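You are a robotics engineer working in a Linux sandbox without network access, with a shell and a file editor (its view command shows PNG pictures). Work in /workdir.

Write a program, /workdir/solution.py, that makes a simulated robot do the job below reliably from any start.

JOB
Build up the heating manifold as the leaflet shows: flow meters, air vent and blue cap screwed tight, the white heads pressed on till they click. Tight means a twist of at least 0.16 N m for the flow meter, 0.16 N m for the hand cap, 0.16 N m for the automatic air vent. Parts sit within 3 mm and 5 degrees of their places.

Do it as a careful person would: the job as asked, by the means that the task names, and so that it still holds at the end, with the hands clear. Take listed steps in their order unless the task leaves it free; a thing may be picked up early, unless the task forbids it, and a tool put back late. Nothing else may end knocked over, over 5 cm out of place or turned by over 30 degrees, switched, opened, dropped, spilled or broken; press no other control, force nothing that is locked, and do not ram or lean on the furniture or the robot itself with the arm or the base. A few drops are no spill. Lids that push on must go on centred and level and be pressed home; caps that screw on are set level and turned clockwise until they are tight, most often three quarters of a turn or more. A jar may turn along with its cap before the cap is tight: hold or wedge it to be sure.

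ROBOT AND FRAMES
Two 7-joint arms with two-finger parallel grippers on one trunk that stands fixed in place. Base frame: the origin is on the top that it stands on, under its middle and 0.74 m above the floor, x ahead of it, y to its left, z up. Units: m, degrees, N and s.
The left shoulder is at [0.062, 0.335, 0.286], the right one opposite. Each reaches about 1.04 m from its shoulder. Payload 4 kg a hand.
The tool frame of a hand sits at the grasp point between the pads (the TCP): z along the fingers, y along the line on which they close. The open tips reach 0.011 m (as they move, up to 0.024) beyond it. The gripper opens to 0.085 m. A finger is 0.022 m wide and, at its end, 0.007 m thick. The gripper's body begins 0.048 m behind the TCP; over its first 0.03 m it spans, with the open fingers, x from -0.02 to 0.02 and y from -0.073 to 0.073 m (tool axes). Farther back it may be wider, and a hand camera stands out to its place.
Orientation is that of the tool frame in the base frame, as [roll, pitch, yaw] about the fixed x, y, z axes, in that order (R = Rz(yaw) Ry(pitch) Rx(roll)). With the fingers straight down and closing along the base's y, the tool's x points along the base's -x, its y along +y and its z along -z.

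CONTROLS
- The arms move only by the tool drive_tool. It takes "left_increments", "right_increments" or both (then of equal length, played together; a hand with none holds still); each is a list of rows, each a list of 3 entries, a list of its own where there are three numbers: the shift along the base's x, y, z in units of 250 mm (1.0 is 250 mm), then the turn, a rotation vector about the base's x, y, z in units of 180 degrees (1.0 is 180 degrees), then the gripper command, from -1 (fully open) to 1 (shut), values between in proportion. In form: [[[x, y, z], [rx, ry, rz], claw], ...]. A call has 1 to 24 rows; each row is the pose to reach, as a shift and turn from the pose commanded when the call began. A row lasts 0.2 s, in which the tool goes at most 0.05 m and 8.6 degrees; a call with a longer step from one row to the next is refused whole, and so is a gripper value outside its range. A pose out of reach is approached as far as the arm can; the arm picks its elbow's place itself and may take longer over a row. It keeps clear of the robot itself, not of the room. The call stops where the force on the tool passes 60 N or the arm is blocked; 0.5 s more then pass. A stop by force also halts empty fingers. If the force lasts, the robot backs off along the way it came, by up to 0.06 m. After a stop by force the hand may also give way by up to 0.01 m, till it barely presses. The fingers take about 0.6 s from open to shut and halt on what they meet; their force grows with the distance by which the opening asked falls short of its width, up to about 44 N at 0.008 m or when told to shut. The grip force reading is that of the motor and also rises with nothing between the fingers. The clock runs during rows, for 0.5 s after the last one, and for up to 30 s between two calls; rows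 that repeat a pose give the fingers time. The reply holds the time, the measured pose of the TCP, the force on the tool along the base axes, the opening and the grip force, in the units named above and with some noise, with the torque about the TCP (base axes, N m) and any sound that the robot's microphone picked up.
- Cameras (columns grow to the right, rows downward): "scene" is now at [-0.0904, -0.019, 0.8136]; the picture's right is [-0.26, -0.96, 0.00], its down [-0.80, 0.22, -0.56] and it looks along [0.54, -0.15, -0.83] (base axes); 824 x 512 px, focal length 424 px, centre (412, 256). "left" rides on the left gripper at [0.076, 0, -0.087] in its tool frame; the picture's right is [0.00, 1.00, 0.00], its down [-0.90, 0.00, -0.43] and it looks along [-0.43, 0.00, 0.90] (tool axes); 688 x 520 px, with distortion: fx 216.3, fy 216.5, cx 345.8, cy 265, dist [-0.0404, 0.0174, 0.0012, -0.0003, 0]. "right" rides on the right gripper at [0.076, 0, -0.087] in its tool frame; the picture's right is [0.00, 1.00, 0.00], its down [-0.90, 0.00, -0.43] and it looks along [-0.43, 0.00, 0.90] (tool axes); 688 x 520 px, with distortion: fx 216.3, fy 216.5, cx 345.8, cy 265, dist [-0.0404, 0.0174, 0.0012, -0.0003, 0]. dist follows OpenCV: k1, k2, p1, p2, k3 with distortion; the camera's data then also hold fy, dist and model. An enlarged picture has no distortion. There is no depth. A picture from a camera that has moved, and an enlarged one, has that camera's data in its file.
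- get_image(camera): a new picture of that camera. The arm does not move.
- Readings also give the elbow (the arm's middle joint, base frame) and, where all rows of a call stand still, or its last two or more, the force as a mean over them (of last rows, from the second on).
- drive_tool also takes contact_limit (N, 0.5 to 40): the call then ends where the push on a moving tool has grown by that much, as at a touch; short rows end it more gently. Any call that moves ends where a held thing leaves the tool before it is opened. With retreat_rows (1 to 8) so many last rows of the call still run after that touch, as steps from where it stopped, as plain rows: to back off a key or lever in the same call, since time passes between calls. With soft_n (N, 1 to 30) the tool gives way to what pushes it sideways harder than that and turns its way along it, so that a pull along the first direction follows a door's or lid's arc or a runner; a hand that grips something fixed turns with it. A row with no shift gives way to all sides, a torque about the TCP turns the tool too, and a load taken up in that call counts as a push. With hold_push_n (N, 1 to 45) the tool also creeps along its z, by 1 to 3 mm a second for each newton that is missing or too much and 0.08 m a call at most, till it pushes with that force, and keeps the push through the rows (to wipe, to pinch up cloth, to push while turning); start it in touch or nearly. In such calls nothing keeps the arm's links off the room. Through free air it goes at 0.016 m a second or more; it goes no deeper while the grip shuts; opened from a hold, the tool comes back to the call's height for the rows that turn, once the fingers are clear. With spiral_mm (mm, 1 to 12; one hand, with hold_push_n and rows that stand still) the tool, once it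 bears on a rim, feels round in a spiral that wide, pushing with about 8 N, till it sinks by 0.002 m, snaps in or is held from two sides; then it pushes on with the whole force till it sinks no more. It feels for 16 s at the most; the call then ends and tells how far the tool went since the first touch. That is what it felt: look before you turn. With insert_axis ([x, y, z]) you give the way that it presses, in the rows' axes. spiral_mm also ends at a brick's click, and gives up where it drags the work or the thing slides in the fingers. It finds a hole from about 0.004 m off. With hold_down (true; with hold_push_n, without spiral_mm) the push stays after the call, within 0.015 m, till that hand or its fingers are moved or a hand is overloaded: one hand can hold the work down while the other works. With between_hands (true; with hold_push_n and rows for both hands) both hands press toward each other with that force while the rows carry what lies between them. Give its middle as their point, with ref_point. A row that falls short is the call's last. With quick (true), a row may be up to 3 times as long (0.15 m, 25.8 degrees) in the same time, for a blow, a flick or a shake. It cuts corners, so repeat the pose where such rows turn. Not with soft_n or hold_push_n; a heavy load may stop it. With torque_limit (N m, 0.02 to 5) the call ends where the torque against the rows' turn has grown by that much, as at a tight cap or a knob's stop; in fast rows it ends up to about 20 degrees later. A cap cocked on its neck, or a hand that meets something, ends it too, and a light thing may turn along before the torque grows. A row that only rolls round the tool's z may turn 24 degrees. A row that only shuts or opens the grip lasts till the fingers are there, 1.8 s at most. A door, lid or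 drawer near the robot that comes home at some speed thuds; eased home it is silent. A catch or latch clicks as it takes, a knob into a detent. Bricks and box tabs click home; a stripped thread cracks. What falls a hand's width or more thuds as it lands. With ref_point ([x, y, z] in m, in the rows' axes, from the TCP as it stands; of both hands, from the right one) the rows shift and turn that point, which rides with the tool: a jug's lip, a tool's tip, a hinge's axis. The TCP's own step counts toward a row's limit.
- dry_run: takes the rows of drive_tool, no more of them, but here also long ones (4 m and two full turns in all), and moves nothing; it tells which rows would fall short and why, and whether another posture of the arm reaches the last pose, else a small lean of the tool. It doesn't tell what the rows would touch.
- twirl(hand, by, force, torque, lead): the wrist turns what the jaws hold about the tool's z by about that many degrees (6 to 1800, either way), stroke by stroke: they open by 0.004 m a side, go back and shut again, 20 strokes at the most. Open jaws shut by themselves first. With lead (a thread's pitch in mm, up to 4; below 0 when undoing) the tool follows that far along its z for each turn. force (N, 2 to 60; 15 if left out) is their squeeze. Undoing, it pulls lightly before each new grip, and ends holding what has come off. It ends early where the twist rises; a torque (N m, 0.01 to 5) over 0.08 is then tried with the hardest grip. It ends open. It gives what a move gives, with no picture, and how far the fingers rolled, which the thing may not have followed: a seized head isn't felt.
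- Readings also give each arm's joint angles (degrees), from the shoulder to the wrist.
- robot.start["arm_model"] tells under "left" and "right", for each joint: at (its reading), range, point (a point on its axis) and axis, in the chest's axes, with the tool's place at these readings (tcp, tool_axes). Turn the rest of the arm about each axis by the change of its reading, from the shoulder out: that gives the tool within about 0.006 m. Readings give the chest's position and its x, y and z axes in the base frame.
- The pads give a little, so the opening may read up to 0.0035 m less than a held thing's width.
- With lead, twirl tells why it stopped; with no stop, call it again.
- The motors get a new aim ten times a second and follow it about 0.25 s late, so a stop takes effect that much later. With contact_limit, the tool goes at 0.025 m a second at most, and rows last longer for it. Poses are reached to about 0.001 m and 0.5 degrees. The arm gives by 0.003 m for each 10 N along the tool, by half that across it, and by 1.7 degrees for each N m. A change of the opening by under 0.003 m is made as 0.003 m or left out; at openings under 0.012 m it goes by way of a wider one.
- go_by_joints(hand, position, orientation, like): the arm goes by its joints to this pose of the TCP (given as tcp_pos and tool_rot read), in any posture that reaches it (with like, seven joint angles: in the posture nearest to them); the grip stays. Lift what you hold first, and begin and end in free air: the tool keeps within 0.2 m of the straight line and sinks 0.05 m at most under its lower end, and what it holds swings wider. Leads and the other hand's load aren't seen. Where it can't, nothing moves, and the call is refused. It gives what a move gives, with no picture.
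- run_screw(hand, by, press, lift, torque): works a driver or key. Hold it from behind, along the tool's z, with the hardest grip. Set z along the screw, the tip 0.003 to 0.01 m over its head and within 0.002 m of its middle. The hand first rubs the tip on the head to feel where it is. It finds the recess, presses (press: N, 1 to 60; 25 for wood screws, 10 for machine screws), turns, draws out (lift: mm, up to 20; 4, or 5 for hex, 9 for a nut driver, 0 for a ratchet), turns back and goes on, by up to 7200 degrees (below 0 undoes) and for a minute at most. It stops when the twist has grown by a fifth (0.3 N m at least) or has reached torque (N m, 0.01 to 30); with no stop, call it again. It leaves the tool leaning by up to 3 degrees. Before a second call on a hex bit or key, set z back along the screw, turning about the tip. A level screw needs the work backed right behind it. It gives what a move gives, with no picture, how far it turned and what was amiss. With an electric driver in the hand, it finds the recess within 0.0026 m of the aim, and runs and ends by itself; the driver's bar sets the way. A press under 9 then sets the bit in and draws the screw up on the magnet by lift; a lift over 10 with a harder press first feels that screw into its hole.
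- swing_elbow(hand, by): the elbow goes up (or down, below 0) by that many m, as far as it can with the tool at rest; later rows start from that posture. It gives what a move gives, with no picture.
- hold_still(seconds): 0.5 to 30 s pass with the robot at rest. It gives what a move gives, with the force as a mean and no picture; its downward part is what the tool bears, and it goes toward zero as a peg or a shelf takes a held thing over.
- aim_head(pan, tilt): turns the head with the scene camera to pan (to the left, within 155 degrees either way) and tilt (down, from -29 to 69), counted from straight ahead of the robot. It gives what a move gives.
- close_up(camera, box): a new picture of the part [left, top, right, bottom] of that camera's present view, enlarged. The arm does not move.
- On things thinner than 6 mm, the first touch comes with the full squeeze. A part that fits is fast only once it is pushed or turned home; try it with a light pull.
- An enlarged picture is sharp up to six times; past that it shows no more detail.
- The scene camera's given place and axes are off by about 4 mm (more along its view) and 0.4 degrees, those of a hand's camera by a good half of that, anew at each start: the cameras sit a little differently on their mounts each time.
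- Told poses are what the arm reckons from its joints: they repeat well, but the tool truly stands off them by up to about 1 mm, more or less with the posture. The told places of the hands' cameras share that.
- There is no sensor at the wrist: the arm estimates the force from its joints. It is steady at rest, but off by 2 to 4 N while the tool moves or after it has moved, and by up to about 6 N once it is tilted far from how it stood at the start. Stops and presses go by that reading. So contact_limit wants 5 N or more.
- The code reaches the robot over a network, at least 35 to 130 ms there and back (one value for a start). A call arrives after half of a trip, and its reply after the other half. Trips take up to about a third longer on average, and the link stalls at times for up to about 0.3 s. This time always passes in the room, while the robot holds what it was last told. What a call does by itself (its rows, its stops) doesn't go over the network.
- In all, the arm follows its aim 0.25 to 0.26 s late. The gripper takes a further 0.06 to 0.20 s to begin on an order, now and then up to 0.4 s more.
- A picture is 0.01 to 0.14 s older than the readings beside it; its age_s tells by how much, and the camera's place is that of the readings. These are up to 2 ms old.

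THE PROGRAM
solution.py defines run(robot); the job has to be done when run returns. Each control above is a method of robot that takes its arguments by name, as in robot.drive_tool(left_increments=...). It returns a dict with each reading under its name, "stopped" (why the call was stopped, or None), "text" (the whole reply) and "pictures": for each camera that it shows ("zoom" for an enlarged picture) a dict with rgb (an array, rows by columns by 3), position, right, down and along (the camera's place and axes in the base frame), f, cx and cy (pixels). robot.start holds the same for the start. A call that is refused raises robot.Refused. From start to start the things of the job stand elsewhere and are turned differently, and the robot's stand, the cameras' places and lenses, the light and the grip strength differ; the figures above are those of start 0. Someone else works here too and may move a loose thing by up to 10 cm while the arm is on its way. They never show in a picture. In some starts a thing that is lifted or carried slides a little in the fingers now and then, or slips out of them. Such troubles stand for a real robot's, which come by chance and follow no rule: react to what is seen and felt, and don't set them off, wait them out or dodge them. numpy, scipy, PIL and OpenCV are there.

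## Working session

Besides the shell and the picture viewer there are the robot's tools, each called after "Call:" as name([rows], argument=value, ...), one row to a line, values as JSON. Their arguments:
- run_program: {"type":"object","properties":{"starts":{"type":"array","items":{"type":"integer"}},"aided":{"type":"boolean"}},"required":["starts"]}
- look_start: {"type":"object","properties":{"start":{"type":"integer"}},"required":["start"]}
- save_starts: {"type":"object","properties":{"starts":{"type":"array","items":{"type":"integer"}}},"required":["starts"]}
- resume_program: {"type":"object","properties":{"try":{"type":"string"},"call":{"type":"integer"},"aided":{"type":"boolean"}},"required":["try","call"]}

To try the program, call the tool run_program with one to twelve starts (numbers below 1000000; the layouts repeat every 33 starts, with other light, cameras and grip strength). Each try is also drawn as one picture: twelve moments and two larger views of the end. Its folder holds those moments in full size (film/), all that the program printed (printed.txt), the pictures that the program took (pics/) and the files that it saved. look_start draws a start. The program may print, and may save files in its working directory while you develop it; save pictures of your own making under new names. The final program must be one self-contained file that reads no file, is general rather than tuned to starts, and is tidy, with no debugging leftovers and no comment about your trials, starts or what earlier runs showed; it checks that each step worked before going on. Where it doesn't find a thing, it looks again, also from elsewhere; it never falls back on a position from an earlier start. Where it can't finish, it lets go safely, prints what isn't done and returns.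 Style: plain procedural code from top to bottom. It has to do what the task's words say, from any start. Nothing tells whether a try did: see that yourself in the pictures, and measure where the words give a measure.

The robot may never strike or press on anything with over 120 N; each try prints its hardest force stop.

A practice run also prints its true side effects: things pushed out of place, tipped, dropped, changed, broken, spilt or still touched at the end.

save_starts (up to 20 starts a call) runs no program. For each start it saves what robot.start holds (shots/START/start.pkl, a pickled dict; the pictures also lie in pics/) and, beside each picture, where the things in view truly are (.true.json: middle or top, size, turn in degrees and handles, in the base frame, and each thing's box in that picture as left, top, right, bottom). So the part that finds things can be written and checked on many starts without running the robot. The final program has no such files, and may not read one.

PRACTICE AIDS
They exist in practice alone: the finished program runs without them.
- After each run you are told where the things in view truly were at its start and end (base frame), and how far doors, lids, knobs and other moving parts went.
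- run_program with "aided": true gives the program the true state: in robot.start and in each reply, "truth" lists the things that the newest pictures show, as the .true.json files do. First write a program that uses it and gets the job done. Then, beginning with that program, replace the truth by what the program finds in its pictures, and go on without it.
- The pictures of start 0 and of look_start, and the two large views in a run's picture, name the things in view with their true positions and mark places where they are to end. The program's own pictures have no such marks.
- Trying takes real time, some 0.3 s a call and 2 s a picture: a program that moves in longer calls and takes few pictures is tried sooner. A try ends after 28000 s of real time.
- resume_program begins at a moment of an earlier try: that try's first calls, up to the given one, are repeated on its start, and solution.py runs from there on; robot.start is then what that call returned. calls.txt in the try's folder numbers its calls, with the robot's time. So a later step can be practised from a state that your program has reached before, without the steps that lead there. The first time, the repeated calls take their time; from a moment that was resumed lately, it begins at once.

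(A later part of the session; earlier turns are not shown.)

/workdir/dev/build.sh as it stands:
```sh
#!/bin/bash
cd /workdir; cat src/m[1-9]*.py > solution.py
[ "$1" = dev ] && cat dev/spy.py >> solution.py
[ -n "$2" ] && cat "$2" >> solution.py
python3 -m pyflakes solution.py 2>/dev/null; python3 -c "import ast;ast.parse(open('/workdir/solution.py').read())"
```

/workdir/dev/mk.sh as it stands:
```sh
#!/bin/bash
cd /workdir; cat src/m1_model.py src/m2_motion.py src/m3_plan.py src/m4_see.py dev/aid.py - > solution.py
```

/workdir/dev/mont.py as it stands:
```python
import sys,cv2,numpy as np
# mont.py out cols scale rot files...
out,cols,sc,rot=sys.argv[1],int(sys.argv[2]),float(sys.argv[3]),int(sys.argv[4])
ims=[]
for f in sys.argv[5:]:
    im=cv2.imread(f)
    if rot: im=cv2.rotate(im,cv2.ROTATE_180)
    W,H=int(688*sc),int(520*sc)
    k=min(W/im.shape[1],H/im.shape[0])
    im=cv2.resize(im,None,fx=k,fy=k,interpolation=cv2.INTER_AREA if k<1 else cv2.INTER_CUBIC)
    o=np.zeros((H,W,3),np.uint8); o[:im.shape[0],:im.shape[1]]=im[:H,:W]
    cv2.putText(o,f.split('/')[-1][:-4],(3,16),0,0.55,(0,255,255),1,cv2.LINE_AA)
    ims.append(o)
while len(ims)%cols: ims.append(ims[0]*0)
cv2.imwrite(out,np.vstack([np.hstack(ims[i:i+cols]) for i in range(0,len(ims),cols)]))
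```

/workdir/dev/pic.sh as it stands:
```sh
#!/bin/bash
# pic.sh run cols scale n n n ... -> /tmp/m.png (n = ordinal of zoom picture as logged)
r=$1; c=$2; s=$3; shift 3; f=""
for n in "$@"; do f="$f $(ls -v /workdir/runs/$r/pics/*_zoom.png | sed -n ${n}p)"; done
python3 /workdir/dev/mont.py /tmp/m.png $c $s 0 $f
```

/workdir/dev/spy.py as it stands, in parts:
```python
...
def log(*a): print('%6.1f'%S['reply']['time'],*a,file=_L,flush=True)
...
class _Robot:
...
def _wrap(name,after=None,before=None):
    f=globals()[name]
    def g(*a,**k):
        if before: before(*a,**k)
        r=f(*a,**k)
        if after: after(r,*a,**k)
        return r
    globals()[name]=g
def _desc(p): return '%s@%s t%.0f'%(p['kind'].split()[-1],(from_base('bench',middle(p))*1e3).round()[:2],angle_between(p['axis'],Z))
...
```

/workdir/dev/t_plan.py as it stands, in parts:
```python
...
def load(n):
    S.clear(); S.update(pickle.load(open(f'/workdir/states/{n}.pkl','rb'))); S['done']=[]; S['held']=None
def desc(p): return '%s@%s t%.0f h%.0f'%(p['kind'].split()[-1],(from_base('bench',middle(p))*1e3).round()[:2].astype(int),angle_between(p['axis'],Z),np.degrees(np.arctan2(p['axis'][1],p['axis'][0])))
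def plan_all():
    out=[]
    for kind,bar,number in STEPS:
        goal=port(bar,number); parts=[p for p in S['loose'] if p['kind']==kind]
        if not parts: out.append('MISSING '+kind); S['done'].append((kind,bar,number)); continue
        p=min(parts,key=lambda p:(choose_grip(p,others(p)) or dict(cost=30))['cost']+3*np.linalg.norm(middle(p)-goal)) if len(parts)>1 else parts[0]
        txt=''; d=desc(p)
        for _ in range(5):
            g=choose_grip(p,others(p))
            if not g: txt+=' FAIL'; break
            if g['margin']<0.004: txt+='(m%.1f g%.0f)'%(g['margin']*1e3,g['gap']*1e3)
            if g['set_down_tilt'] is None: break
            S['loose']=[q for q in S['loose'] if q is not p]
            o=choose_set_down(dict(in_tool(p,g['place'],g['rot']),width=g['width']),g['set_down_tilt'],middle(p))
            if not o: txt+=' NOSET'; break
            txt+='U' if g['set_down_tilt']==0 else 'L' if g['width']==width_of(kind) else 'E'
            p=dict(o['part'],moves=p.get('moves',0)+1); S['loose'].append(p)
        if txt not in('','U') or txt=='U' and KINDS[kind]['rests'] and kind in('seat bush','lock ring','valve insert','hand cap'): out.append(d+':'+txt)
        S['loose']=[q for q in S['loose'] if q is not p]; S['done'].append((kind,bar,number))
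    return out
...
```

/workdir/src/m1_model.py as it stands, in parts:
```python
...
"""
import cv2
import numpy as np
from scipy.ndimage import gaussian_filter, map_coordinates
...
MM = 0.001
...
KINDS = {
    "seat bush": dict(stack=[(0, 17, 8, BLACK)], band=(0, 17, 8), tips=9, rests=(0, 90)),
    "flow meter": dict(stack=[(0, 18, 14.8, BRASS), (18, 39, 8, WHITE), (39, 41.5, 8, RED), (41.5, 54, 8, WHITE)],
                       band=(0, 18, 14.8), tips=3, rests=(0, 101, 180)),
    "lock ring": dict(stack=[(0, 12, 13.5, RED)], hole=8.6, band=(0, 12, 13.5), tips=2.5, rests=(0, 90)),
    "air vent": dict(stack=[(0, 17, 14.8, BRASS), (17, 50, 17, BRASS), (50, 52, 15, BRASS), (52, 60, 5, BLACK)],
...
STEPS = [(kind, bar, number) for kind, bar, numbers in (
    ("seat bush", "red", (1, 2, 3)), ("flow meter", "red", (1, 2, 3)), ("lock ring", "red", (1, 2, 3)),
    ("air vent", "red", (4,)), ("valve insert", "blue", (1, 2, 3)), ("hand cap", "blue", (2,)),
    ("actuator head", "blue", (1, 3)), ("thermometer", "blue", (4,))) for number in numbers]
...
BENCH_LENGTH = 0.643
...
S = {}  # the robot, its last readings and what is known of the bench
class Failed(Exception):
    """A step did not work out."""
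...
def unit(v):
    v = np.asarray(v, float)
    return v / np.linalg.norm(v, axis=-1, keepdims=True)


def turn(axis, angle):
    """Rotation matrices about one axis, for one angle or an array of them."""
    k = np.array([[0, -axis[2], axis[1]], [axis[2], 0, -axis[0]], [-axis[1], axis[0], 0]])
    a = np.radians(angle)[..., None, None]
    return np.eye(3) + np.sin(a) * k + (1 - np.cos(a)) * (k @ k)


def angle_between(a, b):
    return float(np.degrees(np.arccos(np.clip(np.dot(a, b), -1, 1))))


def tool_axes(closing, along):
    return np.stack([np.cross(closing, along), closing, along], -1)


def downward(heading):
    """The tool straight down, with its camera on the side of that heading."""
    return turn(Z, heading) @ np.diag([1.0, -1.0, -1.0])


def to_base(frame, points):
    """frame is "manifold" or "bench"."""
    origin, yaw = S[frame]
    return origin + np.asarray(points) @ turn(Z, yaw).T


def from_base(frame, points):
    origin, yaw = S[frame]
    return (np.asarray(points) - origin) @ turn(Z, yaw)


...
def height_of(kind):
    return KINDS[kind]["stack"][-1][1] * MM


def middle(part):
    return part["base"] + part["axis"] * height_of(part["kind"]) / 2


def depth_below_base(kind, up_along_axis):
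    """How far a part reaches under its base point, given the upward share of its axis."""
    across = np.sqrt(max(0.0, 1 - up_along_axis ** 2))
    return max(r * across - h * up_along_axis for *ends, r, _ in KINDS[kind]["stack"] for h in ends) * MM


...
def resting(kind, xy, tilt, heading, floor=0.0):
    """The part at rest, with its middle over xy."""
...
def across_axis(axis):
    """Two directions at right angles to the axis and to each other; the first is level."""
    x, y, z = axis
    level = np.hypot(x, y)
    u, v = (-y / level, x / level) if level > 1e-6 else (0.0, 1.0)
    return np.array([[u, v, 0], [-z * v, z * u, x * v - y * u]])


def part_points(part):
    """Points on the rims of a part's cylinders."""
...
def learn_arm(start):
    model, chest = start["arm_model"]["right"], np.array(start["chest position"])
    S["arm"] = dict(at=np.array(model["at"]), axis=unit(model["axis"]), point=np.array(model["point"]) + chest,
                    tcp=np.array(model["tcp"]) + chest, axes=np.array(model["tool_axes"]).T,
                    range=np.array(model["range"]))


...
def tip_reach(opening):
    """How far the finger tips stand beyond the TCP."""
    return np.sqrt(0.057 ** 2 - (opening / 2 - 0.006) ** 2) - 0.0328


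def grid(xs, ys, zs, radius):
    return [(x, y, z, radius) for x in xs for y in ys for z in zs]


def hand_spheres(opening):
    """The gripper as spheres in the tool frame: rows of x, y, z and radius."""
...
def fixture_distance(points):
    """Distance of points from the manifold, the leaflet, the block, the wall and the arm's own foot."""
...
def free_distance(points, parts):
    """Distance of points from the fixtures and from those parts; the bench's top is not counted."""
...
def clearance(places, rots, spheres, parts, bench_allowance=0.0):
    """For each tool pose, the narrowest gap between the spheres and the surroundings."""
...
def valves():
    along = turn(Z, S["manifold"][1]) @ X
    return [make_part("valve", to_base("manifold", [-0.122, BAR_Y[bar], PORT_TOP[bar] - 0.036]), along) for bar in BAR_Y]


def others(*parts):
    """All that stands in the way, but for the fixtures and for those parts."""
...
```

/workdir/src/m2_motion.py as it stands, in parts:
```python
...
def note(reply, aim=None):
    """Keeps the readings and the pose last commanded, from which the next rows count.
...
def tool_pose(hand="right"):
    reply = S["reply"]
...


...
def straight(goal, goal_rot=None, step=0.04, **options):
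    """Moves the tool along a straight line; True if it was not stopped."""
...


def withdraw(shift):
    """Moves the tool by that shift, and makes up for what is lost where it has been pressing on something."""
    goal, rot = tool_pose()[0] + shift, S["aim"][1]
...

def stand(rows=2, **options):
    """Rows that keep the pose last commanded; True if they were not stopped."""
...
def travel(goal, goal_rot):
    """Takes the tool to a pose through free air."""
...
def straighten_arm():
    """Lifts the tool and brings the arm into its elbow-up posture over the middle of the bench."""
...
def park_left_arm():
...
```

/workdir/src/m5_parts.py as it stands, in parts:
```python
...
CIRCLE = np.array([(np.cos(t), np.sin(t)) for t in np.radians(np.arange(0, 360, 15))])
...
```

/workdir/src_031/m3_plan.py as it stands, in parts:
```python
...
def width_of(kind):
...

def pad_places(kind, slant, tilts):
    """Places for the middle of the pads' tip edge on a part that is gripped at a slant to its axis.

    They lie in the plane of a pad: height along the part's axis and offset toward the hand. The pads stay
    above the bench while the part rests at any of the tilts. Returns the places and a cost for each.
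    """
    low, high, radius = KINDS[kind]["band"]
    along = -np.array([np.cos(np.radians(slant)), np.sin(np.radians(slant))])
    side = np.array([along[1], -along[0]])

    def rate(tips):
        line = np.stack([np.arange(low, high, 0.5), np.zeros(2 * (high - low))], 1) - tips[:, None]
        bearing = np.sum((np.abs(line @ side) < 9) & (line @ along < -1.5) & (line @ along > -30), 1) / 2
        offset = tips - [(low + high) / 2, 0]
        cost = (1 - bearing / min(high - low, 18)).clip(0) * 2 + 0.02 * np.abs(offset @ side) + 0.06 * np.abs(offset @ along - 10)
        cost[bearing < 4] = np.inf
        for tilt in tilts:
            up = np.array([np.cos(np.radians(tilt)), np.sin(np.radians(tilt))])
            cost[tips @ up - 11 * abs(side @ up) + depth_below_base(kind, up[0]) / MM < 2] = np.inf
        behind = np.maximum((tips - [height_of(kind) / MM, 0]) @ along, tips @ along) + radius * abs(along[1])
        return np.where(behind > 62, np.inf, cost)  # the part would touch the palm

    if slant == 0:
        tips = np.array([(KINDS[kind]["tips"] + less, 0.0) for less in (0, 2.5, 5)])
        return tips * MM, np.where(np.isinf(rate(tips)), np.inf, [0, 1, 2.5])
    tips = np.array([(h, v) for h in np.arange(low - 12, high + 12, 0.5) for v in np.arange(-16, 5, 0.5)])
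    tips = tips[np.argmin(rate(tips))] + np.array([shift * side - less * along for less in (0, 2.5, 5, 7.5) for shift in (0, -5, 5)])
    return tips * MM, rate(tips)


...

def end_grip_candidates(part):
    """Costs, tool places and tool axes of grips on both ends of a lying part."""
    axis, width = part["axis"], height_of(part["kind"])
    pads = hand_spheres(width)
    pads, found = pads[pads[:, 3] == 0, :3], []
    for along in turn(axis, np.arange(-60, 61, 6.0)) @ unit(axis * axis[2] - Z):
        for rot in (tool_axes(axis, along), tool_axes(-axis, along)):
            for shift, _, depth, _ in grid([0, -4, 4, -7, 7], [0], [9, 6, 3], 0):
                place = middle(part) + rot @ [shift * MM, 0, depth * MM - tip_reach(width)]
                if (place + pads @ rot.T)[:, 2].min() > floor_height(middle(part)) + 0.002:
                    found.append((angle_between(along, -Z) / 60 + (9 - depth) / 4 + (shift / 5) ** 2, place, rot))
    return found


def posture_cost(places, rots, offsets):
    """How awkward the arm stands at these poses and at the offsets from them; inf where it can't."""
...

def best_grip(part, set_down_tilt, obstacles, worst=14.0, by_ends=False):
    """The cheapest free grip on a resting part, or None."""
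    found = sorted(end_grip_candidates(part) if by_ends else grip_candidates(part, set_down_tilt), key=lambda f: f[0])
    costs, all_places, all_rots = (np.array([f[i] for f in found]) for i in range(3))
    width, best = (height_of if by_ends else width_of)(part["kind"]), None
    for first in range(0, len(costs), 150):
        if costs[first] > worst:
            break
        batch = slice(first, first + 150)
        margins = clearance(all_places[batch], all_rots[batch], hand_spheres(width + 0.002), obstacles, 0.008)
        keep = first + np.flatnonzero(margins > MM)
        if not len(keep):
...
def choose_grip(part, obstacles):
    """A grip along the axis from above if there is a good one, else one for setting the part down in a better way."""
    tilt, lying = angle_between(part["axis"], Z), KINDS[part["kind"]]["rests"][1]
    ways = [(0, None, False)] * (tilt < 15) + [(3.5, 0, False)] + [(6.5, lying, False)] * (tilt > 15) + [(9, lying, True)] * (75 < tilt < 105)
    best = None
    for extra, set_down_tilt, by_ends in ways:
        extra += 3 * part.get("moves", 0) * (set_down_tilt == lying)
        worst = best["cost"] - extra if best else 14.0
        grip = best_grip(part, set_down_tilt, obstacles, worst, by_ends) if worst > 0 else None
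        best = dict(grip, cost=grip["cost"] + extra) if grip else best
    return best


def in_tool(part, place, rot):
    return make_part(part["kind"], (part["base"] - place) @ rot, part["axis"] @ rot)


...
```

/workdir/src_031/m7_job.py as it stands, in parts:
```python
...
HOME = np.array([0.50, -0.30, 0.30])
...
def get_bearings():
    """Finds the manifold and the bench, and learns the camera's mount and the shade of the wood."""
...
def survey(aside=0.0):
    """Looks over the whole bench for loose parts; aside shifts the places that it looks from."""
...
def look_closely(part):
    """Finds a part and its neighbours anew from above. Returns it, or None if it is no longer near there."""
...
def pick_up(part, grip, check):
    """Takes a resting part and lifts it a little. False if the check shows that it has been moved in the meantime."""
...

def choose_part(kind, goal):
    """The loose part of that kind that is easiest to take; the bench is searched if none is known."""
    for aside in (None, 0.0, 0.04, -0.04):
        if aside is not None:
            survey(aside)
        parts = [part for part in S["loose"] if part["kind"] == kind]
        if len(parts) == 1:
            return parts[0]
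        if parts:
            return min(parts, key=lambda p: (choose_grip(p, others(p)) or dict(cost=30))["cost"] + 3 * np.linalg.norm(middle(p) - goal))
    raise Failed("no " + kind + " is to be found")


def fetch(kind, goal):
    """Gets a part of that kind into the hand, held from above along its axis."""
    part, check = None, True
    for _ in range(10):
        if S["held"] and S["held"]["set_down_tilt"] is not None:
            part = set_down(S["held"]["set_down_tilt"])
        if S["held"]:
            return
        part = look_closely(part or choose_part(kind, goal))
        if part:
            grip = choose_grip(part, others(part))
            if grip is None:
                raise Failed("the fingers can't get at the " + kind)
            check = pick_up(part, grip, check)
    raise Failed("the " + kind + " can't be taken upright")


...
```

```bash
cd /workdir; python3 - <<'E'
def sub(f,a,b,n=1):
    s=open(f).read(); assert s.count(a)>=1,(f,a); s=s.replace(a,b) if n==0 else s.replace(a,b,n); open(f,'w').write(s)
f='src/m3_plan.py'
s=open(f).read()
a=s.index('def pad_places'); b=s.index('def end_grip_candidates')
s=s[:a]+'''def pad_places(kind, slant, tilts, askew):
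    """Places for the middle of the pads' tip edge on a part that is gripped at a slant to its axis.

    They lie in the plane of a pad: height along the part's axis and offset toward the hand. The pads stay above the
    bench while the part rests at any of the tilts; a hand that is askew has one of them deeper than the other.
    Returns the places and a cost for each.
    """
    low, high, radius = KINDS[kind]["band"]
    along = -np.array([np.cos(np.radians(slant)), np.sin(np.radians(slant))])
    side = np.array([along[1], -along[0]])

    def rate_pad(tips):
        line = np.stack([np.arange(low, high, 0.5), np.zeros(2 * (high - low))], 1) - tips[:, None]
        bearing = np.sum((np.abs(line @ side) < 9) & (line @ along < -1.5) & (line @ along > -30), 1) / 2
        offset = tips - [(low + high) / 2, 0]
        cost = (1 - bearing / min(high - low, 18)).clip(0) * 2 + 0.02 * np.abs(offset @ side) + 0.06 * np.abs(offset @ along - 10)
        cost[bearing < (3 if askew else 4)] = np.inf
        for tilt in tilts:
            up = np.array([np.cos(np.radians(tilt)), np.sin(np.radians(tilt))])
            cost[tips @ up - 11 * abs(side @ up) + depth_below_base(kind, up[0]) / MM < 2] = np.inf
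        behind = np.maximum((tips - [height_of(kind) / MM, 0]) @ along, tips @ along) + radius * abs(along[1])
        return np.where(behind > 62, np.inf, cost)  # the part would touch the palm

    def rate(tips):
        deeper = radius * np.sin(np.radians(askew)) * along
        return np.maximum(rate_pad(tips + deeper), rate_pad(tips - deeper)) if askew else rate_pad(tips)

    if len(tilts) == 1:  # not to be set down again, but to be fitted
        tips = np.array([(KINDS[kind]["tips"] + less, 0.0) for less in (0, 2.5, 5)])
        return tips * MM, np.where(np.isinf(rate(tips)), np.inf, [0, 1, 2.5])
    tips = np.array([(h, v) for h in np.arange(low - 12, high + 12, 0.5) for v in np.arange(-16, 5, 0.5)])
    tips = tips[np.argmin(rate(tips))] + np.array([shift * side - less * along for less in (0, 2.5, 5, 7.5) for shift in (0, -5, 5)])
    return tips * MM, rate(tips)


def grip_candidates(part, set_down_tilt, cramped):
    """Costs, tool places and tool axes of grips across a part's band.

    With set_down_tilt they allow setting it down at that tilt; with None they come along its axis.
    For a cramped part there are more of them, also some in which the closing pads have to tip it a little.
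    """
    kind, axis = part["kind"], part["axis"]
    tilt = angle_between(axis, Z)
    upper = unit(Z - axis * axis[2]) if 15 < tilt < 165 else across_axis(axis)[0]
    shut = hand_spheres(width_of(kind))
    found = []
    for slant, askew in product([0] if set_down_tilt is None else range(0, 181, 10), (0, -10, 10) if cramped else [0]):
        if abs(tilt - slant) > 61 or set_down_tilt is not None and abs(set_down_tilt - slant) > 71:
            continue
        tips, costs = pad_places(kind, slant, [tilt] + ([] if set_down_tilt is None else [set_down_tilt]), askew)
        for outward in turn(axis, np.arange(0, 360, 4.0 if cramped else 12.0)) @ upper:
            along = -np.cos(np.radians(slant)) * axis - np.sin(np.radians(slant)) * outward
            closing = np.cross(axis, outward)
            if along[2] > -0.48 or abs(closing[2]) > 0.6:
                continue
            places = part["base"] + tips @ [axis, outward] - tip_reach(width_of(kind)) * along
            for rot in (tool_axes(closing, along), tool_axes(-closing, along))[:1 + (slant > 0)]:
                cost = costs + angle_between(along, -Z) / 60 + 3 * abs(closing[2]) + abs(askew) / 20
                if set_down_tilt is not None:
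                    up = np.cos(np.radians(set_down_tilt)) * axis + np.sin(np.radians(set_down_tilt)) * outward
                    lowest = (places - part["base"]) @ up + np.min((shut[:, :3] @ rot.T @ up - shut[:, 3])[shut[:, 3] > 0])
                    cost = cost + (abs(set_down_tilt - slant) / 55) ** 2
                    cost[lowest + depth_below_base(kind, up @ axis) < 0.006] = np.inf
                rot = rot @ turn(X, askew)
                pivoted = places + tip_reach(width_of(kind)) * (along - rot[:, 2])
                found += [(c, p, rot) for c, p in zip(cost, pivoted) if np.isfinite(c)]
    return found


'''+s[b:]
open(f,'w').write(s)
sub(f,'''def best_grip(part, set_down_tilt, obstacles, worst=14.0, by_ends=False):
    """The cheapest free grip on a resting part, or None."""
    found = sorted(end_grip_candidates(part) if by_ends else grip_candidates(part, set_down_tilt), key=lambda f: f[0])
''','''def best_grip(part, set_down_tilt, obstacles, worst, manner="plain"):
    """The cheapest free grip on a resting part, or None. manner is "plain", "cramped" or "by ends"."""
    by_ends = manner == "by ends"
    found = end_grip_candidates(part) if by_ends else grip_candidates(part, set_down_tilt, manner == "cramped")
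    found.sort(key=lambda f: f[0])
''')
sub(f,'''    ways = [(0, None, False)] * (tilt < 15) + [(3.5, 0, False)] + [(6.5, lying, False)] * (tilt > 15) + [(9, lying, True)] * (75 < tilt < 105)
    best = None
    for extra, set_down_tilt, by_ends in ways:
        extra += 3 * part.get("moves", 0) * (set_down_tilt == lying)
        worst = best["cost"] - extra if best else 14.0
        grip = best_grip(part, set_down_tilt, obstacles, worst, by_ends) if worst > 0 else None
''','''    ways = [(0, None, "plain")] * (tilt < 15) + [(3.5, 0, "plain")] + [(6.5, lying, "plain")] * (tilt > 15)
    ways += [(9, lying, "by ends")] * (75 < tilt < 105) + [(11, 0 if tilt < 15 else lying, "cramped")]
    best = None
    for extra, set_down_tilt, manner in ways:
        extra += 3 * part.get("moves", 0) * (set_down_tilt == lying)
        worst = best["cost"] - extra if best else 14.0
        grip = best_grip(part, set_down_tilt, obstacles, worst, manner) if worst > 2 * (manner == "cramped") else None
''')
sub('src/m1_model.py','import cv2\n','from itertools import product\n\nimport cv2\n')
E
cat > /tmp/t6.py <<'E'
exec(open('/workdir/dev/t_plan.py').read().split("if __name__")[0])
for n,xy in ((14,(-487,328)),(17,(-173,332))):
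    load(n); p=min(S['loose'],key=lambda p:np.linalg.norm(from_base('bench',middle(p))[:2]*1e3-xy)); print(n,desc(p))
    for obs in (others(p),valves()):
        t0=time.time(); g=choose_grip(p,obs); print(time.time()-t0, g and (g['cost'],g['margin']*1e3,g['gap'],g['rot'].T.round(2).tolist(),(g['place']-p['base'])*1e3))
E
python3 /tmp/t6.py
```

```text
14 ring@[-487  328] t0 h0
2.3246078491210938 (np.float64(18.438256604828123), np.float64(3.3451843261718746), 0.007, [[0.34, -0.94, 0.0], [-0.93, -0.34, -0.17], [0.16, 0.06, -0.98]], array([-3.87, -1.41, 27.84]))
1.2643864154815674 (np.float64(18.438256604828123), np.float64(3.3451843261718746), 0.007, [[0.34, -0.94, 0.0], [-0.93, -0.34, -0.17], [0.16, 0.06, -0.98]], array([-3.87, -1.41, 27.84]))
17 bush@[-173  332] t0 h0
6.158216953277588 (np.float64(21.99156550599926), np.float64(1.1919989585876465), 0.002, [[-0.53, -0.85, 0.0], [-0.84, 0.52, 0.17], [-0.15, 0.09, -0.98]], array([ 0.91, -6.46, 34.8 ]))
2.204498767852783 (np.float64(21.99156550599926), np.float64(1.1919989585876465), 0.002, [[-0.53, -0.85, 0.0], [-0.84, 0.52, 0.17], [-0.15, 0.09, -0.98]], array([ 0.91, -6.46, 34.8 ]))
```

```bash
cd /workdir; cat > dev/t_synth.py <<'E'
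# planner on random layouts: python3 dev/t_synth.py from to
exec(open('/workdir/dev/t_plan.py').read().split("if __name__")[0])
RAD={'seat bush':8,'lock ring':13.5,'valve insert':8,'thermometer':20,'hand cap':16,'flow meter':26,'air vent':30,'actuator head':28}
XR={'seat bush':(-632,-25),'lock ring':(-620,-120),'valve insert':(-620,-25),'thermometer':(-280,-25),'hand cap':(-380,-25),'flow meter':(-610,-220),'air vent':(-330,-20),'actuator head':(-520,-15)}
def synth(seed):
    r=np.random.default_rng(seed); load(0)
    o=np.array([0.85,-0.39,0])+[(0,0),(0,0),(0,0),(0,0),(0,-.05),(.05,-.05),(-.05,-.05),(.05,-.1),(-.05,-.1),(-.05,0)][r.integers(10)]@np.eye(3)[:2]
    S['bench']=(o,0.0); m=np.array([-.332,.269,0]); yaw=0
    if r.random()<.25: m+=[r.uniform(-.02,.02),r.uniform(-.02,0),0]; yaw=r.uniform(-5,5)
    S['manifold']=(o+m,yaw); S['loose']=[]
    for kind,_,_ in STEPS:
        while True:
            b=np.array([r.uniform(*XR[kind]),r.uniform(10,346),0])*MM; P=to_base('bench',b); x,y,_=from_base('manifold',P)/MM
            if np.hypot(max(-120-x,x-135,0),max(abs(y)-78,0))<RAD[kind]+14 or b[1]/MM+RAD[kind]>362: continue
            if any(np.linalg.norm((middle(q)-P)[:2])/MM<RAD[kind]+RAD[q['kind']]+20 for q in S['loose']): continue
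            p=resting(kind,P,KINDS[kind]['rests'][1] if RAD[kind]>25 else 0,r.uniform(0,360))
            if fixture_distance(part_points(p)+[0,0,0.002]).min()>0.006: break
        S['loose'].append(p)
if __name__=='__main__':
    for seed in range(int(sys.argv[1]),int(sys.argv[2])):
        synth(seed); t0=time.time(); out=[o for o in plan_all() if not re.search(r':(U|LU|EU)$',o)]
        print(seed,'%.0fs'%(time.time()-t0),' | '.join(out),flush=True)
E
(python3 dev/t_synth.py 0 25 > /tmp/pa.txt 2>&1 &  python3 dev/t_synth.py 25 50 > /tmp/pb.txt 2>&1; wait); cat /tmp/pa.txt /tmp/pb.txt | awk 'NF>2'
```

```text
0 15s insert@[-501  327] t0 h180:(m3.9 g7)U
1 13s cap@[-153  280] t0 h-0:(m3.6 g7)
4 30s bush@[-153  341] t0 h180: FAIL
7 13s ring@[-486  306] t0 h-180:(m1.2 g4)
10 27s insert@[-163  342] t0 h-0: FAIL
11 23s thermometer@[-163  337] t0 h0:(m2.6 g7)U
12 13s insert@[-81 105] t0 h0:(m3.0 g7)
16 34s insert@[-165  280] t0 h-180:(m3.0 g7)U | insert@[-162  331] t0 h0: FAIL
22 14s ring@[-144  324] t0 h180:(m2.1 g7)
26 27s meter@[-516  318] t101 h-98:(m1.5 g2)LU
28 20s ring@[-122  325] t0 h-0:(m1.9 g7)
29 15s thermometer@[-132  322] t0 h-180:(m3.8 g7)
33 14s meter@[-602  187] t101 h156:LLU
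41 15s insert@[-563  338] t0 h-180:(m2.6 g7)
44 11s ring@[-514  340] t0 h-180:(m1.0 g7)U
```

```bash
cd /workdir; cp src/m3_plan.py /tmp/m3_cramped.py; cp /tmp/m3_cramped.py dev/m3_cramped.py.txt; cp src_031/m3_plan.py src/m3_plan.py; python3 - <<'E'
def sub(f,a,b,n=1):
    s=open(f).read(); assert s.count(a)>=1,(f,a); s=s.replace(a,b) if n==0 else s.replace(a,b,n); open(f,'w').write(s)
sub('src/m1_model.py','from itertools import product\n\n','')
f='src/m3_plan.py'
sub(f,'''def in_tool(part''','''def choose_drag(part):
    """A tool pose with the shut finger tips on top of a part, and a shift that draws it into the open; or None."""
    obstacles, spheres, points = others(part), hand_spheres(0), part_points(part)
    top = part["base"] + part["axis"] * np.mean(KINDS[part["kind"]]["band"][:2]) * MM
    top[2] = points[:, 2].max()
    leans = [np.eye(3)] + [turn(turn(Z, way) @ X, lean) for lean in (8, 16, 24) for way in range(0, 360, 30)]
    rots = np.array([lean @ downward(heading) for lean in leans for heading in range(0, 360, 15)])
    corners = np.array(grid([-0.008, 0.008], [-0.005, 0.005], [tip_reach(0)], 0))[:, :3] @ rots.transpose(0, 2, 1)
    weights = np.exp(-corners[..., 2:] / MM)
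    places = top - np.sum(weights * corners, 1) / np.sum(weights, 1)  # the lowest part of the tips meets the top
    margin = np.min([clearance(places + rise * Z, rots, spheres, obstacles) for rise in (-0.003, 0.015, 0.035)], 0)
    cost = np.where(margin > 0.002, np.maximum(0, 0.012 - margin) / 0.002 + 30 * (1 + rots[:, 2, 2]), np.inf)
    cost += posture_cost(places, rots, [0.035 * Z])
    keep = np.argsort(cost)[:60]
    places, rots, cost, best = places[keep], rots[keep], cost[keep], (np.inf, None)
    for shift in [length * way for length in (0.025, 0.05, 0.08) for way in CIRCLE @ [X, Y]]:
        x, y, _ = from_base("bench", top + shift)
        rubs = min(free_distance(points + share * shift + MM * Z, obstacles).min() for share in (0.3, 0.6, 1)) < 0
        if rubs or x < 0.035 - BENCH_LENGTH or x > -0.035 or y < 0.035:
            continue
        room = free_distance((top + shift) * [1, 1, 0] + np.outer([0.02, 0.06, 0.1], Z), obstacles).min()
        margin = np.min([clearance(places + share * shift, rots, spheres, obstacles) for share in (0.3, 0.6, 1)], 0)
        total = np.where(margin > 0.002, cost + np.maximum(0, 0.008 - margin) / 0.002, np.inf) + posture_cost(places + shift, rots, [])
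        total += np.maximum(0, 0.06 - room) / 0.004 + 10 * np.linalg.norm(shift)
        best = min(best, (total.min(), (places[total.argmin()], rots[total.argmin()], shift)), key=lambda b: b[0])
    return best[1]


def in_tool(part''')
f='src/m7_job.py'
sub(f,'''def choose_part(''','''def drag(part):
    """Draws a part that the fingers can't get at into the open, with the shut tips pressing lightly on its top."""
    way = choose_drag(part)
    if way is None:
        raise Failed("the fingers can't get at the " + part["kind"])
    place, rot, shift = way
    S["width"] = 0.0
    travel(place + 0.035 * Z, rot)
    straight(place - 0.004 * Z, rot, step=0.003, contact_limit=6)
    if tool_pose()[0][2] < place[2] + 0.004:
        stand(3, hold_push_n=5, insert_axis=[0, 0, -1])
        straight(S["aim"][0] + shift, step=0.004, hold_push_n=5, insert_axis=[0, 0, -1])
        part["base"] = part["base"] + (tool_pose()[0] - place) * [1, 1, 0]
    withdraw(0.035 * Z)


def choose_part(''')
sub(f,'''            if grip is None:
                raise Failed("the fingers can't get at the " + kind)
            check = pick_up(part, grip, check)''','''            if grip and (grip["margin"] > 0.002 or choose_drag(part) is None):
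                check = pick_up(part, grip, check)
            else:
                drag(part)''')
f='dev/t_plan.py'
sub(f,'''            if not g: txt+=' FAIL'; break
''','''            if not g or g['margin']<0.002:
                w=choose_drag(p)
                if w:
                    m=clearance(w[0],w[1],hand_spheres(0),others(p))[0]
                    txt+='D[m%.0f lean%.0f %s]'%(m*1e3,angle_between(w[1][:,2],-Z),(w[2][:2]*1e3).round().astype(int)); p['base']=p['base']+w[2]; continue
                if not g: txt+=' FAIL'; break
''')
E
cat > /tmp/t7.py <<'E'
exec(open('/workdir/dev/t_synth.py').read().split("if __name__")[0])
for s in map(int,sys.argv[1:]):
    synth(s) if s>=0 else load(-s); t0=time.time(); out=[o for o in plan_all() if not re.search(r':(U|LU|EU)$',o)]
    print(s,'%.0fs'%(time.time()-t0),' | '.join(out),flush=True)
E
python3 /tmp/t7.py -14 -17 4 7 10 11 & python3 /tmp/t7.py 16 26 28 44 0 ; wait
```

```text
Traceback (most recent call last):
Traceback (most recent call last):
  File "/tmp/t7.py", line 1, in <module>
    exec(open('/workdir/dev/t_synth.py').read().split("if __name__")[0])
    ~~~~^^^^^^^^^^^^^^^^^^^^^^^^^^^^^^^^^^^^^^^^^^^^^^^^^^^^^^^^^^^^^^^^
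  File "<string>", line 2
    exec(open('/workdir/dev/t_plan.py').read().split("
                                                     ^
SyntaxError: unterminated string literal (detected at line 2)
  File "/tmp/t7.py", line 1, in <module>
    exec(open('/workdir/dev/t_synth.py').read().split("if __name__")[0])
    ~~~~^^^^^^^^^^^^^^^^^^^^^^^^^^^^^^^^^^^^^^^^^^^^^^^^^^^^^^^^^^^^^^^^
  File "<string>", line 2
    exec(open('/workdir/dev/t_plan.py').read().split("
                                                     ^
SyntaxError: unterminated string literal (detected at line 2)
```

```bash
cd /workdir; sed -i '1s/.*/exec(open("\/workdir\/dev\/t_synth.py").read().rsplit("if __name__",1)[0])/' /tmp/t7.py; cp /tmp/t7.py dev/t_some.py; python3 /tmp/t7.py -14 -17 4 7 10 11 & python3 /tmp/t7.py 16 26 28 44 0 ; wait
```

```text
-14 19s ring@[-487  328] t0 h0:D[m10 lean24 [-40 -69]]
16 22s insert@[-165  280] t0 h-180:(m3.0 g7)U | insert@[-162  331] t0 h0: FAIL
-17 17s bush@[-173  332] t0 h0:D[m8 lean24 [ 40 -69]]
26 19s meter@[-516  318] t101 h-98:D[m6 lean0 [-13 -48]]U
4 18s bush@[-153  341] t0 h180:D[m3 lean24 [-13 -48]]
28 20s ring@[-122  325] t0 h-0:D[m8 lean8 [77 21]]U
7 16s ring@[-486  306] t0 h-180:D[m10 lean8 [-21 -77]]
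44 15s ring@[-514  340] t0 h-180:(m1.0 g7)U
10 18s insert@[-163  342] t0 h-0: FAIL
0 18s insert@[-501  327] t0 h180:D[m8 lean16 [-21 -77]]U
11 16s thermometer@[-163  337] t0 h0:D[m5 lean16 [ 21 -77]]
```

```bash
cd /workdir; cat > /tmp/x_drag.py <<'E'

_wrap('drag',None,lambda p: log('drag',_desc(p)))
_wrap('choose_drag',lambda r,p: log('  plan',r and ('lean %.0f shift %s'%(angle_between(r[1][:,2],-Z),r[2]*1e3))))
def run(robot):
    S['reply']=robot.start; robot=_Robot(robot)
    S.update(robot=robot, held=None, width=0.0, loose=[], done=[], mount=np.zeros(6), manifold=None, home=HOME)
    S["lens"] = {key: robot.start["pictures"]["right"][key] for key in ("f", "cx", "cy")}
    note(robot.start); learn_arm(robot.start)
    park_left_arm(); straighten_arm(); get_bearings(); survey()
    for kind in ('seat bush','lock ring','valve insert','flow meter','actuator head','thermometer','hand cap'):
        try:
            p=min([p for p in S['loose'] if p['kind']==kind],key=lambda p:free_distance(middle(p)[None]+[0,0,0.05],others(p))[0])
            p=look_closely(p); drag(p); look_closely(p)
        except Failed as e: pass
    log('end')
E
dev/build.sh dev /tmp/x_drag.py
```

```text
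(no output)
```

Call:
run_program(starts=[14,17], aided=true)

```text
start 14: the program ran to its end; ended at 217 s after 94 calls; force stops 0; side effects: none; picture: runs/033_start14/film.png
truly, at the start (base frame, m): heating manifold middle [0.524, -0.12, 0.053], turned 0.0 degrees; seat bush middle [0.519, -0.349, 0.009], turned -129.0 degrees; lock ring middle [0.256, -0.253, 0.006], turned 92.0 degrees; valve insert middle [0.237, -0.361, 0.011], turned 123.0 degrees; seat bush middle [0.744, -0.076, 0.009], turned -169.0 degrees; lock ring middle [0.363, -0.062, 0.006], turned -95.0 degrees; valve insert middle [0.573, -0.237, 0.011], turned -165.0 degrees; seat bush middle [0.345, -0.213, 0.009], turned -78.0 degrees; lock ring middle [0.563, -0.302, 0.006], turned -72.0 degrees; valve insert middle [0.51, -0.254, 0.011], turned 124.0 degrees; dial thermometer middle [0.635, -0.245, 0.016], turned 179.0 degrees; flow meter middle [0.438, -0.35, 0.013], turned 27.0 degrees; flow meter middle [0.294, -0.112, 0.013], turned -118.0 degrees; flow meter middle [0.315, -0.292, 0.013], turned 130.0 degrees; actuator head middle [0.443, -0.268, 0.019], turned 119.0 degrees; actuator head middle [0.674, -0.31, 0.019], turned -151.0 degrees
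truly, at the end (base frame, m): heating manifold middle [0.524, -0.12, 0.053], turned 0.0 degrees; seat bush middle [0.519, -0.349, 0.009], turned -129.0 degrees; lock ring middle [0.256, -0.253, 0.006], turned 92.0 degrees; valve insert middle [0.237, -0.361, 0.011], turned 123.0 degrees; seat bush middle [0.707, -0.11, 0.009], turned -169.0 degrees; lock ring middle [0.363, -0.062, 0.006], turned -95.0 degrees; valve insert middle [0.561, -0.251, 0.008], turned 138.0 degrees; seat bush middle [0.345, -0.213, 0.009], turned -78.0 degrees; lock ring middle [0.563, -0.302, 0.006], turned -72.0 degrees; valve insert middle [0.51, -0.254, 0.011], turned 124.0 degrees; dial thermometer middle [0.66, -0.251, 0.016], turned 179.0 degrees; flow meter middle [0.433, -0.341, 0.013], turned 104.0 degrees; flow meter middle [0.294, -0.112, 0.013], turned -118.0 degrees; flow meter middle [0.315, -0.292, 0.013], turned 130.0 degrees; actuator head middle [0.443, -0.268, 0.019], turned 119.0 degrees; actuator head middle [0.687, -0.319, 0.019], turned -61.0 degrees

start 17: the program ran to its end; ended at 234 s after 98 calls; force stops 0; side effects: none; picture: runs/033_start17/film.png
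truly, at the start (base frame, m): heating manifold middle [0.524, -0.12, 0.053], turned 0.0 degrees; seat bush middle [0.344, -0.256, 0.009], turned 141.0 degrees; lock ring middle [0.245, -0.363, 0.006], turned -66.0 degrees; valve insert middle [0.559, -0.317, 0.011], turned -99.0 degrees; seat bush middle [0.677, -0.056, 0.009], turned -63.0 degrees; lock ring middle [0.493, -0.27, 0.006], turned 72.0 degrees; valve insert middle [0.634, -0.268, 0.011], turned -156.0 degrees; seat bush middle [0.547, -0.359, 0.009], turned -58.0 degrees; lock ring middle [0.319, -0.173, 0.006], turned -102.0 degrees; valve insert middle [0.632, -0.322, 0.011], turned 37.0 degrees; dial thermometer middle [0.813, -0.181, 0.016], turned 94.0 degrees; flow meter middle [0.312, -0.328, 0.013], turned 166.0 degrees; flow meter middle [0.422, -0.294, 0.013], turned -106.0 degrees; flow meter middle [0.573, -0.265, 0.013], turned -26.0 degrees; actuator head middle [0.744, -0.061, 0.019], turned 123.0 degrees; actuator head middle [0.813, -0.326, 0.019], turned -120.0 degrees
truly, at the end (base frame, m): heating manifold middle [0.524, -0.12, 0.053], turned 0.0 degrees; seat bush middle [0.344, -0.256, 0.009], turned 141.0 degrees; lock ring middle [0.245, -0.363, 0.006], turned -66.0 degrees; valve insert middle [0.577, -0.323, 0.008], turned -108.0 degrees; seat bush middle [0.675, -0.05, 0.009], turned -63.0 degrees; lock ring middle [0.493, -0.318, 0.006], turned 72.0 degrees; valve insert middle [0.634, -0.268, 0.011], turned -156.0 degrees; seat bush middle [0.547, -0.359, 0.009], turned -58.0 degrees; lock ring middle [0.319, -0.173, 0.006], turned -102.0 degrees; valve insert middle [0.632, -0.322, 0.011], turned 37.0 degrees; dial thermometer middle [0.807, -0.172, 0.013],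 turned 80.0 degrees; flow meter middle [0.312, -0.328, 0.013], turned 166.0 degrees; flow meter middle [0.422, -0.294, 0.013], turned -106.0 degrees; flow meter middle [0.564, -0.294, 0.013], turned -107.0 degrees; actuator head middle [0.761, -0.076, 0.019], turned -148.0 degrees; actuator head middle [0.813, -0.326, 0.019], turned -120.0 degrees
```

```bash
cd /workdir; for s in 14 17; do grep -v survey runs/033_start$s/log.txt | cut -c1-170; done
```

```text
   6.0 straighten [124.5, -26.5, 79.2, 92.5, 26.0, 92.4, 134.6]
   7.5    #4 go_by  [ 499.8 -300.   299.6] F [-0.3, -0.3, 2.1] w 0.0  
  36.8 mount [-1.81, 1.35, 0.76, -0.09, -0.18, -0.04] manifold [ 518.2 -119.1    0. ] 0.09 bench [ 849.4 -386.7    0. ] 0.14
  84.4 look bush@[-106.  313.] t0 -> bush@[-106.  313.] t0 q0.91 s0.81 truth-est [ 0.1 -0.9  0.5] tilt 0/0 pic 15
  84.4 drag bush@[-106.  313.] t0
  84.4   plan lean 8 shift [-35.4 -35.4   0. ]
  93.2    #37 drive contact=6 [744.7 -74.6  41.2] F [0.2, -0.9, 4.2] w 0.0  
  96.6    #38 drive hold_pu=5 insert_=[0, 0, -1] [744.7 -74.6  41.2] F [-0.7, -1.2, 5.3] w 0.0  
  97.8    #39 drive hold_pu=5 insert_=[0, 0, -1] [ 709.7 -108.8   41.3] F [0.7, 1.7, 5.4] w 0.0  
 107.5 look bush@[-140.  280.] t0 -> bush@[-142.  278.] t0 q0.92 s0.81 truth-est [-0.4 -0.1  0.5] tilt 0/0 pic 16
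 111.7 look ring@[-487.  328.] t0 -> ring@[-486.  327.] t0 q1.00 s0.85 truth-est [-0.4 -1.2  0. ] tilt 0/0 pic 17
 111.7 drag ring@[-486.  327.] t0
 111.7   plan lean 24 shift [ -6.5 -24.1   0. ]
 111.7 FAILED no free way call 45 pic 17
 120.6 look insert@[-276.  152.] t0 -> insert@[-276.  152.] t0 q0.93 s0.84 truth-est [-1.  -0.3  0. ] tilt 0/0 pic 18
 120.6 drag insert@[-276.  152.] t0
 120.6   plan lean 0 shift [-17.7 -17.7   0. ]
 129.2    #49 drive contact=6 [ 574.1 -236.6   45.9] F [-0.2, -0.7, 1.2] w 0.0 touch 
 132.8    #50 drive hold_pu=5 insert_=[0, 0, -1] [ 574.3 -236.5   45.9] F [-1.2, -0.9, 4.4] w 0.0  
 133.9    #51 drive hold_pu=5 insert_=[0, 0, -1] [ 556.7 -254.5   44.8] F [-0.2, -0.6, 3.7] w 0.0  
 138.8 look insert@[-293.  134.] t0 -> insert@[-288.  137.] t90 q0.92 s0.70 truth-est [-0.8 -0.1  0. ] tilt 90/90 pic 19
 142.2 look meter@[-412.   39.] t101 -> meter@[-412.   38.] t101 q0.94 s0.67 truth-est [-0.2  0.1 -0. ] tilt 101/101 pic 20
 142.2 drag meter@[-412.   38.] t101
 142.2   plan lean 8 shift [-21.7  12.5   0. ]
 148.7    #59 drive contact=6 [ 419.9 -357.9   56. ] F [-0.8, 0.0, 0.7] w 0.0 touch 
 152.2    #60 drive hold_pu=5 insert_=[0, 0, -1] [ 419.5 -358.3   55.7] F [-1.0, -0.6, 4.8] w 0.0  
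 153.3    #61 drive hold_pu=5 insert_=[0, 0, -1] [ 397.5 -345.8   53. ] F [-0.6, -1.4, 0.6] w 0.0  
 159.3 look meter@[-433.   50.] t101 -> meter@[-417.   47.] t101 q0.95 s0.67 truth-est [ 0.4 -0.1 -0. ] tilt 101/101 pic 21
 164.1 look head@[-175.   79.] t90 -> head@[-175.   78.] t90 q0.97 s0.74 truth-est [-0.4 -0.1  0. ] tilt 90/90 pic 22
 164.1 drag head@[-175.   78.] t90
 164.1   plan lean 0 shift [ 17.7 -17.7   0. ]
 171.1    #68 drive contact=6 [ 673.4 -311.3   61.8] F [0.7, -1.1, -0.1] w 0.0 touch 
 175.1    #69 drive hold_pu=5 insert_=[0, 0, -1] [ 673.4 -311.2   61.6] F [-1.0, -1.4, 5.9] w 0.0  
 176.2    #70 drive hold_pu=5 insert_=[0, 0, -1] [ 690.5 -329.3   62. ] F [-2.5, -2.5, 5.8] w 0.0  
 181.1 look head@[-158.   60.] t90 -> head@[-163.   69.] t90 q0.99 s0.74 truth-est [-0.2 -0.2  0. ] tilt 90/90 pic 23
 183.1 look thermometer@[-214.  143.] t0 -> thermometer@[-214.  144.] t0 q1.02 s0.54 truth-est [-0.4 -1.   0.5] tilt 0/0 pic 24
 183.1 drag thermometer@[-214.  144.] t0
 183.1   plan lean 0 shift [24.1 -6.5  0. ]
 190.1    #78 drive contact=6 [ 635.9 -243.4   55.1] F [-0.1, 0.7, 1.1] w 0.0 touch 
 193.5    #79 drive hold_pu=5 insert_=[0, 0, -1] [ 636.  -243.4   55. ] F [-2.0, 0.4, 5.8] w 0.0  
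 194.7    #80 drive hold_pu=5 insert_=[0, 0, -1] [ 659.9 -249.3   54.9] F [-1.9, -0.9, 6.2] w 0.0  
 199.8 look thermometer@[-190.  139.] t0 -> thermometer@[-190.  138.] t0 q1.02 s0.59 truth-est [-0.1 -1.2  0.5] tilt 0/0 pic 25
 202.5 look cap@[-80. 234.] t0 -> cap@[-79. 233.] t0 q0.93 s0.73 - pic 26
 202.5 drag cap@[-79. 233.] t0
 202.5   plan lean 16 shift [21.7 12.5  0. ]
 207.0    #88 drive contact=6 [ 771.9 -153.9   54.4] F [0.4, -1.0, 0.9] w 0.0 touch 
 210.4    #89 drive hold_pu=5 insert_=[0, 0, -1] [ 772.  -154.1   54.3] F [-0.9, -1.0, 4.2] w 0.0  
 211.6    #90 drive hold_pu=5 insert_=[0, 0, -1] [ 793.  -142.3   54.1] F [-1.6, -1.4, 5.1] w 0.0  
 216.5 look cap@[-58. 246.] t0 -> cap@[-58. 245.] t0 q0.94 s0.74 - pic 27
 216.5 end
   6.1 straighten [19.3, 17.9, 56.1, 83.6, -14.8, 86.3, -143.5]
   7.6    #4 go_by  [ 500.5 -299.8  300.2] F [-2.8, -2.1, 2.5] w 0.0  
  37.3 mount [-0.72, 0.5, 2.77, -0.05, -0.08, -0.03] manifold [ 518.2 -119.4    0. ] -0.03 bench [ 849.2 -387.     0. ] 0.07
  84.6 look bush@[-172.  332.] t0 -> bush@[-172.  332.] t0 q0.78 s0.84 truth-est [-0.3 -0.5  0.5] tilt 0/0 pic 15
  84.6 drag bush@[-172.  332.] t0
  84.6   plan lean 24 shift [ 12.9 -48.3   0. ]
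  94.2    #37 drive contact=6 [676.4 -60.1  41.2] F [-2.3, 0.1, 6.4] w 0.0  
  97.4    #38 drive hold_pu=5 insert_=[0, 0, -1] [675.9 -60.4  41.3] F [-1.6, 0.0, 5.1] w 0.0  
  98.5    #39 drive hold_pu=5 insert_=[0, 0, -1] [ 688.6 -109.7   25.1] F [-3.3, 1.3, 0.4] w 0.0  
 105.6 look bush@[-160.  284.] t0 -> None pic 16
 110.4 look ring@[-356.  118.] t0 -> ring@[-357.  118.] t0 q1.00 s0.86 truth-est [ 0.  -0.2  0. ] tilt 0/0 pic 17
 110.4 drag ring@[-357.  118.] t0
 110.4   plan lean 0 shift [ -0. -50.   0.]
 120.5    #46 drive contact=6 [ 492.8 -269.5   35.8] F [-1.7, 0.8, 3.5] w 0.0 touch 
 123.8    #47 drive hold_pu=5 insert_=[0, 0, -1] [ 493.  -269.5   35.8] F [-1.7, 0.8, 5.1] w 0.0  
 125.0    #48 drive hold_pu=5 insert_=[0, 0, -1] [ 493.5 -318.7   35.9] F [-1.3, 1.2, 6.4] w 0.0  
 130.4 look ring@[-356.   69.] t0 -> ring@[-355.   71.] t0 q1.00 s0.85 truth-est [-1.4 -0.9  0. ] tilt 0/0 pic 18
 133.7 look insert@[-291.   71.] t0 -> insert@[-290.   71.] t0 q0.95 s0.87 truth-est [-0.5  0.1  0. ] tilt 0/0 pic 19
 133.7 drag insert@[-290.   71.] t0
 133.7   plan lean 0 shift [24.1 -6.5  0. ]
 140.7    #55 drive contact=6 [ 559.8 -317.1   45.9] F [-2.8, -0.8, 2.5] w 0.0 touch 
 144.1    #56 drive hold_pu=5 insert_=[0, 0, -1] [ 559.7 -317.    45.8] F [-2.6, -1.1, 5.6] w 0.0  
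 145.2    #57 drive hold_pu=5 insert_=[0, 0, -1] [ 583.6 -323.3   45. ] F [-1.3, -0.8, 2.2] w 0.0  
 149.5 look insert@[-266.   65.] t0 -> insert@[-272.   65.] t90 q0.86 s0.71 truth-est [-1.3 -0.1  0. ] tilt 90/90 pic 20
 153.5 look meter@[-276.  124.] t101 -> meter@[-276.  125.] t101 q0.91 s0.70 truth-est [-0.7 -1.6 -0. ] tilt 101/101 pic 21
 153.5 drag meter@[-276.  125.] t101
 153.5   plan lean 0 shift [-25.   0.   0.]
 161.2    #64 drive contact=6 [ 557.4 -254.8   55.9] F [-2.7, 0.5, 2.2] w 0.0 touch 
 164.7    #65 drive hold_pu=5 insert_=[0, 0, -1] [ 557.6 -255.5   55.7] F [-4.0, 0.5, 6.0] w 0.0  
 165.8    #66 drive hold_pu=5 insert_=[0, 0, -1] [ 532.9 -255.7   53.3] F [-2.2, -1.3, 4.8] w 0.0  
 170.6 look meter@[-301.  125.] t101 -> None pic 22
 175.4 look head@[-105.  328.] t90 -> head@[-105.  328.] t90 q0.99 s0.78 truth-est [-0.1 -1.4  0. ] tilt 90/90 pic 23
 175.4 drag head@[-105.  328.] t90
 175.4   plan lean 8 shift [ -0. -50.   0.]
 183.5    #74 drive contact=6 [743.8 -56.2  62.3] F [-1.5, -0.4, 6.0] w 0.0  
 186.8    #75 drive hold_pu=5 insert_=[0, 0, -1] [743.5 -56.3  62.4] F [-1.3, -0.5, 5.0] w 0.0  
 187.9    #76 drive hold_pu=5 insert_=[0, 0, -1] [ 742.7 -106.4   54.4] F [-3.7, 0.5, 3.3] w 0.0  
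 194.3 look head@[-105.  279.] t90 -> None pic 24
 197.7 look thermometer@[-36. 208.] t0 -> thermometer@[-36. 208.] t0 q1.02 s0.66 truth-est [-0.5 -1.6  0.5] tilt 0/0 pic 25
 197.7 drag thermometer@[-36. 208.] t0
 197.7   plan lean 16 shift [-12.5  21.7   0. ]
 203.6    #83 drive contact=6 [ 813.6 -175.9   56.4] F [-2.7, -0.1, 2.8] w 0.0 touch 
 207.2    #84 drive hold_pu=5 insert_=[0, 0, -1] [ 813.5 -175.8   56.4] F [-2.8, -0.4, 4.8] w 0.0  
 208.3    #85 drive hold_pu=5 insert_=[0, 0, -1] [ 800.9 -154.3   53.8] F [-3.3, -0.6, 2.7] w 0.0  
 213.3 look thermometer@[-49. 230.] t0 -> thermometer@[-41. 218.] t50 q0.95 s0.47 truth-est [-1.5 -2.2 -0.1] tilt 50/50 pic 26
 217.5 look cap@[-117.   34.] t0 -> cap@[-118.   33.] t0 q0.93 s0.75 - pic 27
 217.5 drag cap@[-118.   33.] t0
 217.5   plan lean 0 shift [-6.5 24.1  0. ]
 222.9    #92 drive contact=6 [ 733.5 -354.3   52.1] F [-1.4, -1.8, 1.1] w 0.0 touch 
 226.6    #93 drive hold_pu=5 insert_=[0, 0, -1] [ 733.1 -354.2   52. ] F [-2.9, -2.2, 5.5] w 0.0  
 227.8    #94 drive hold_pu=5 insert_=[0, 0, -1] [ 727.3 -332.2   51.9] F [-1.8, -1.3, 4.7] w 0.0  
 233.6 look cap@[-123.   56.] t0 -> cap@[-125.   56.] t0 q0.93 s0.71 - pic 28
 233.6 end
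```

```bash
cd /workdir; dev/pic.sh 033_start17 2 0.7 15 16; python3 - <<'E'
exec(open('/workdir/dev/rp.py').read())
f=open('/workdir/runs/033_start17/snaps.pkl','rb')
while True:
    try: d=pickle.load(f)
    except EOFError: break
    if d['n']==17:
        S.update(d['S']); print([(p['kind'],(from_base('bench',middle(p))*1e3).round()[:2]) for p in S['loose'] if 'bush' in p['kind']])
E
```

```text
[('seat bush', array([-302.,   30.])), ('seat bush', array([-505.,  133.])), ('seat bush', array([-175.,  340.]))]
```

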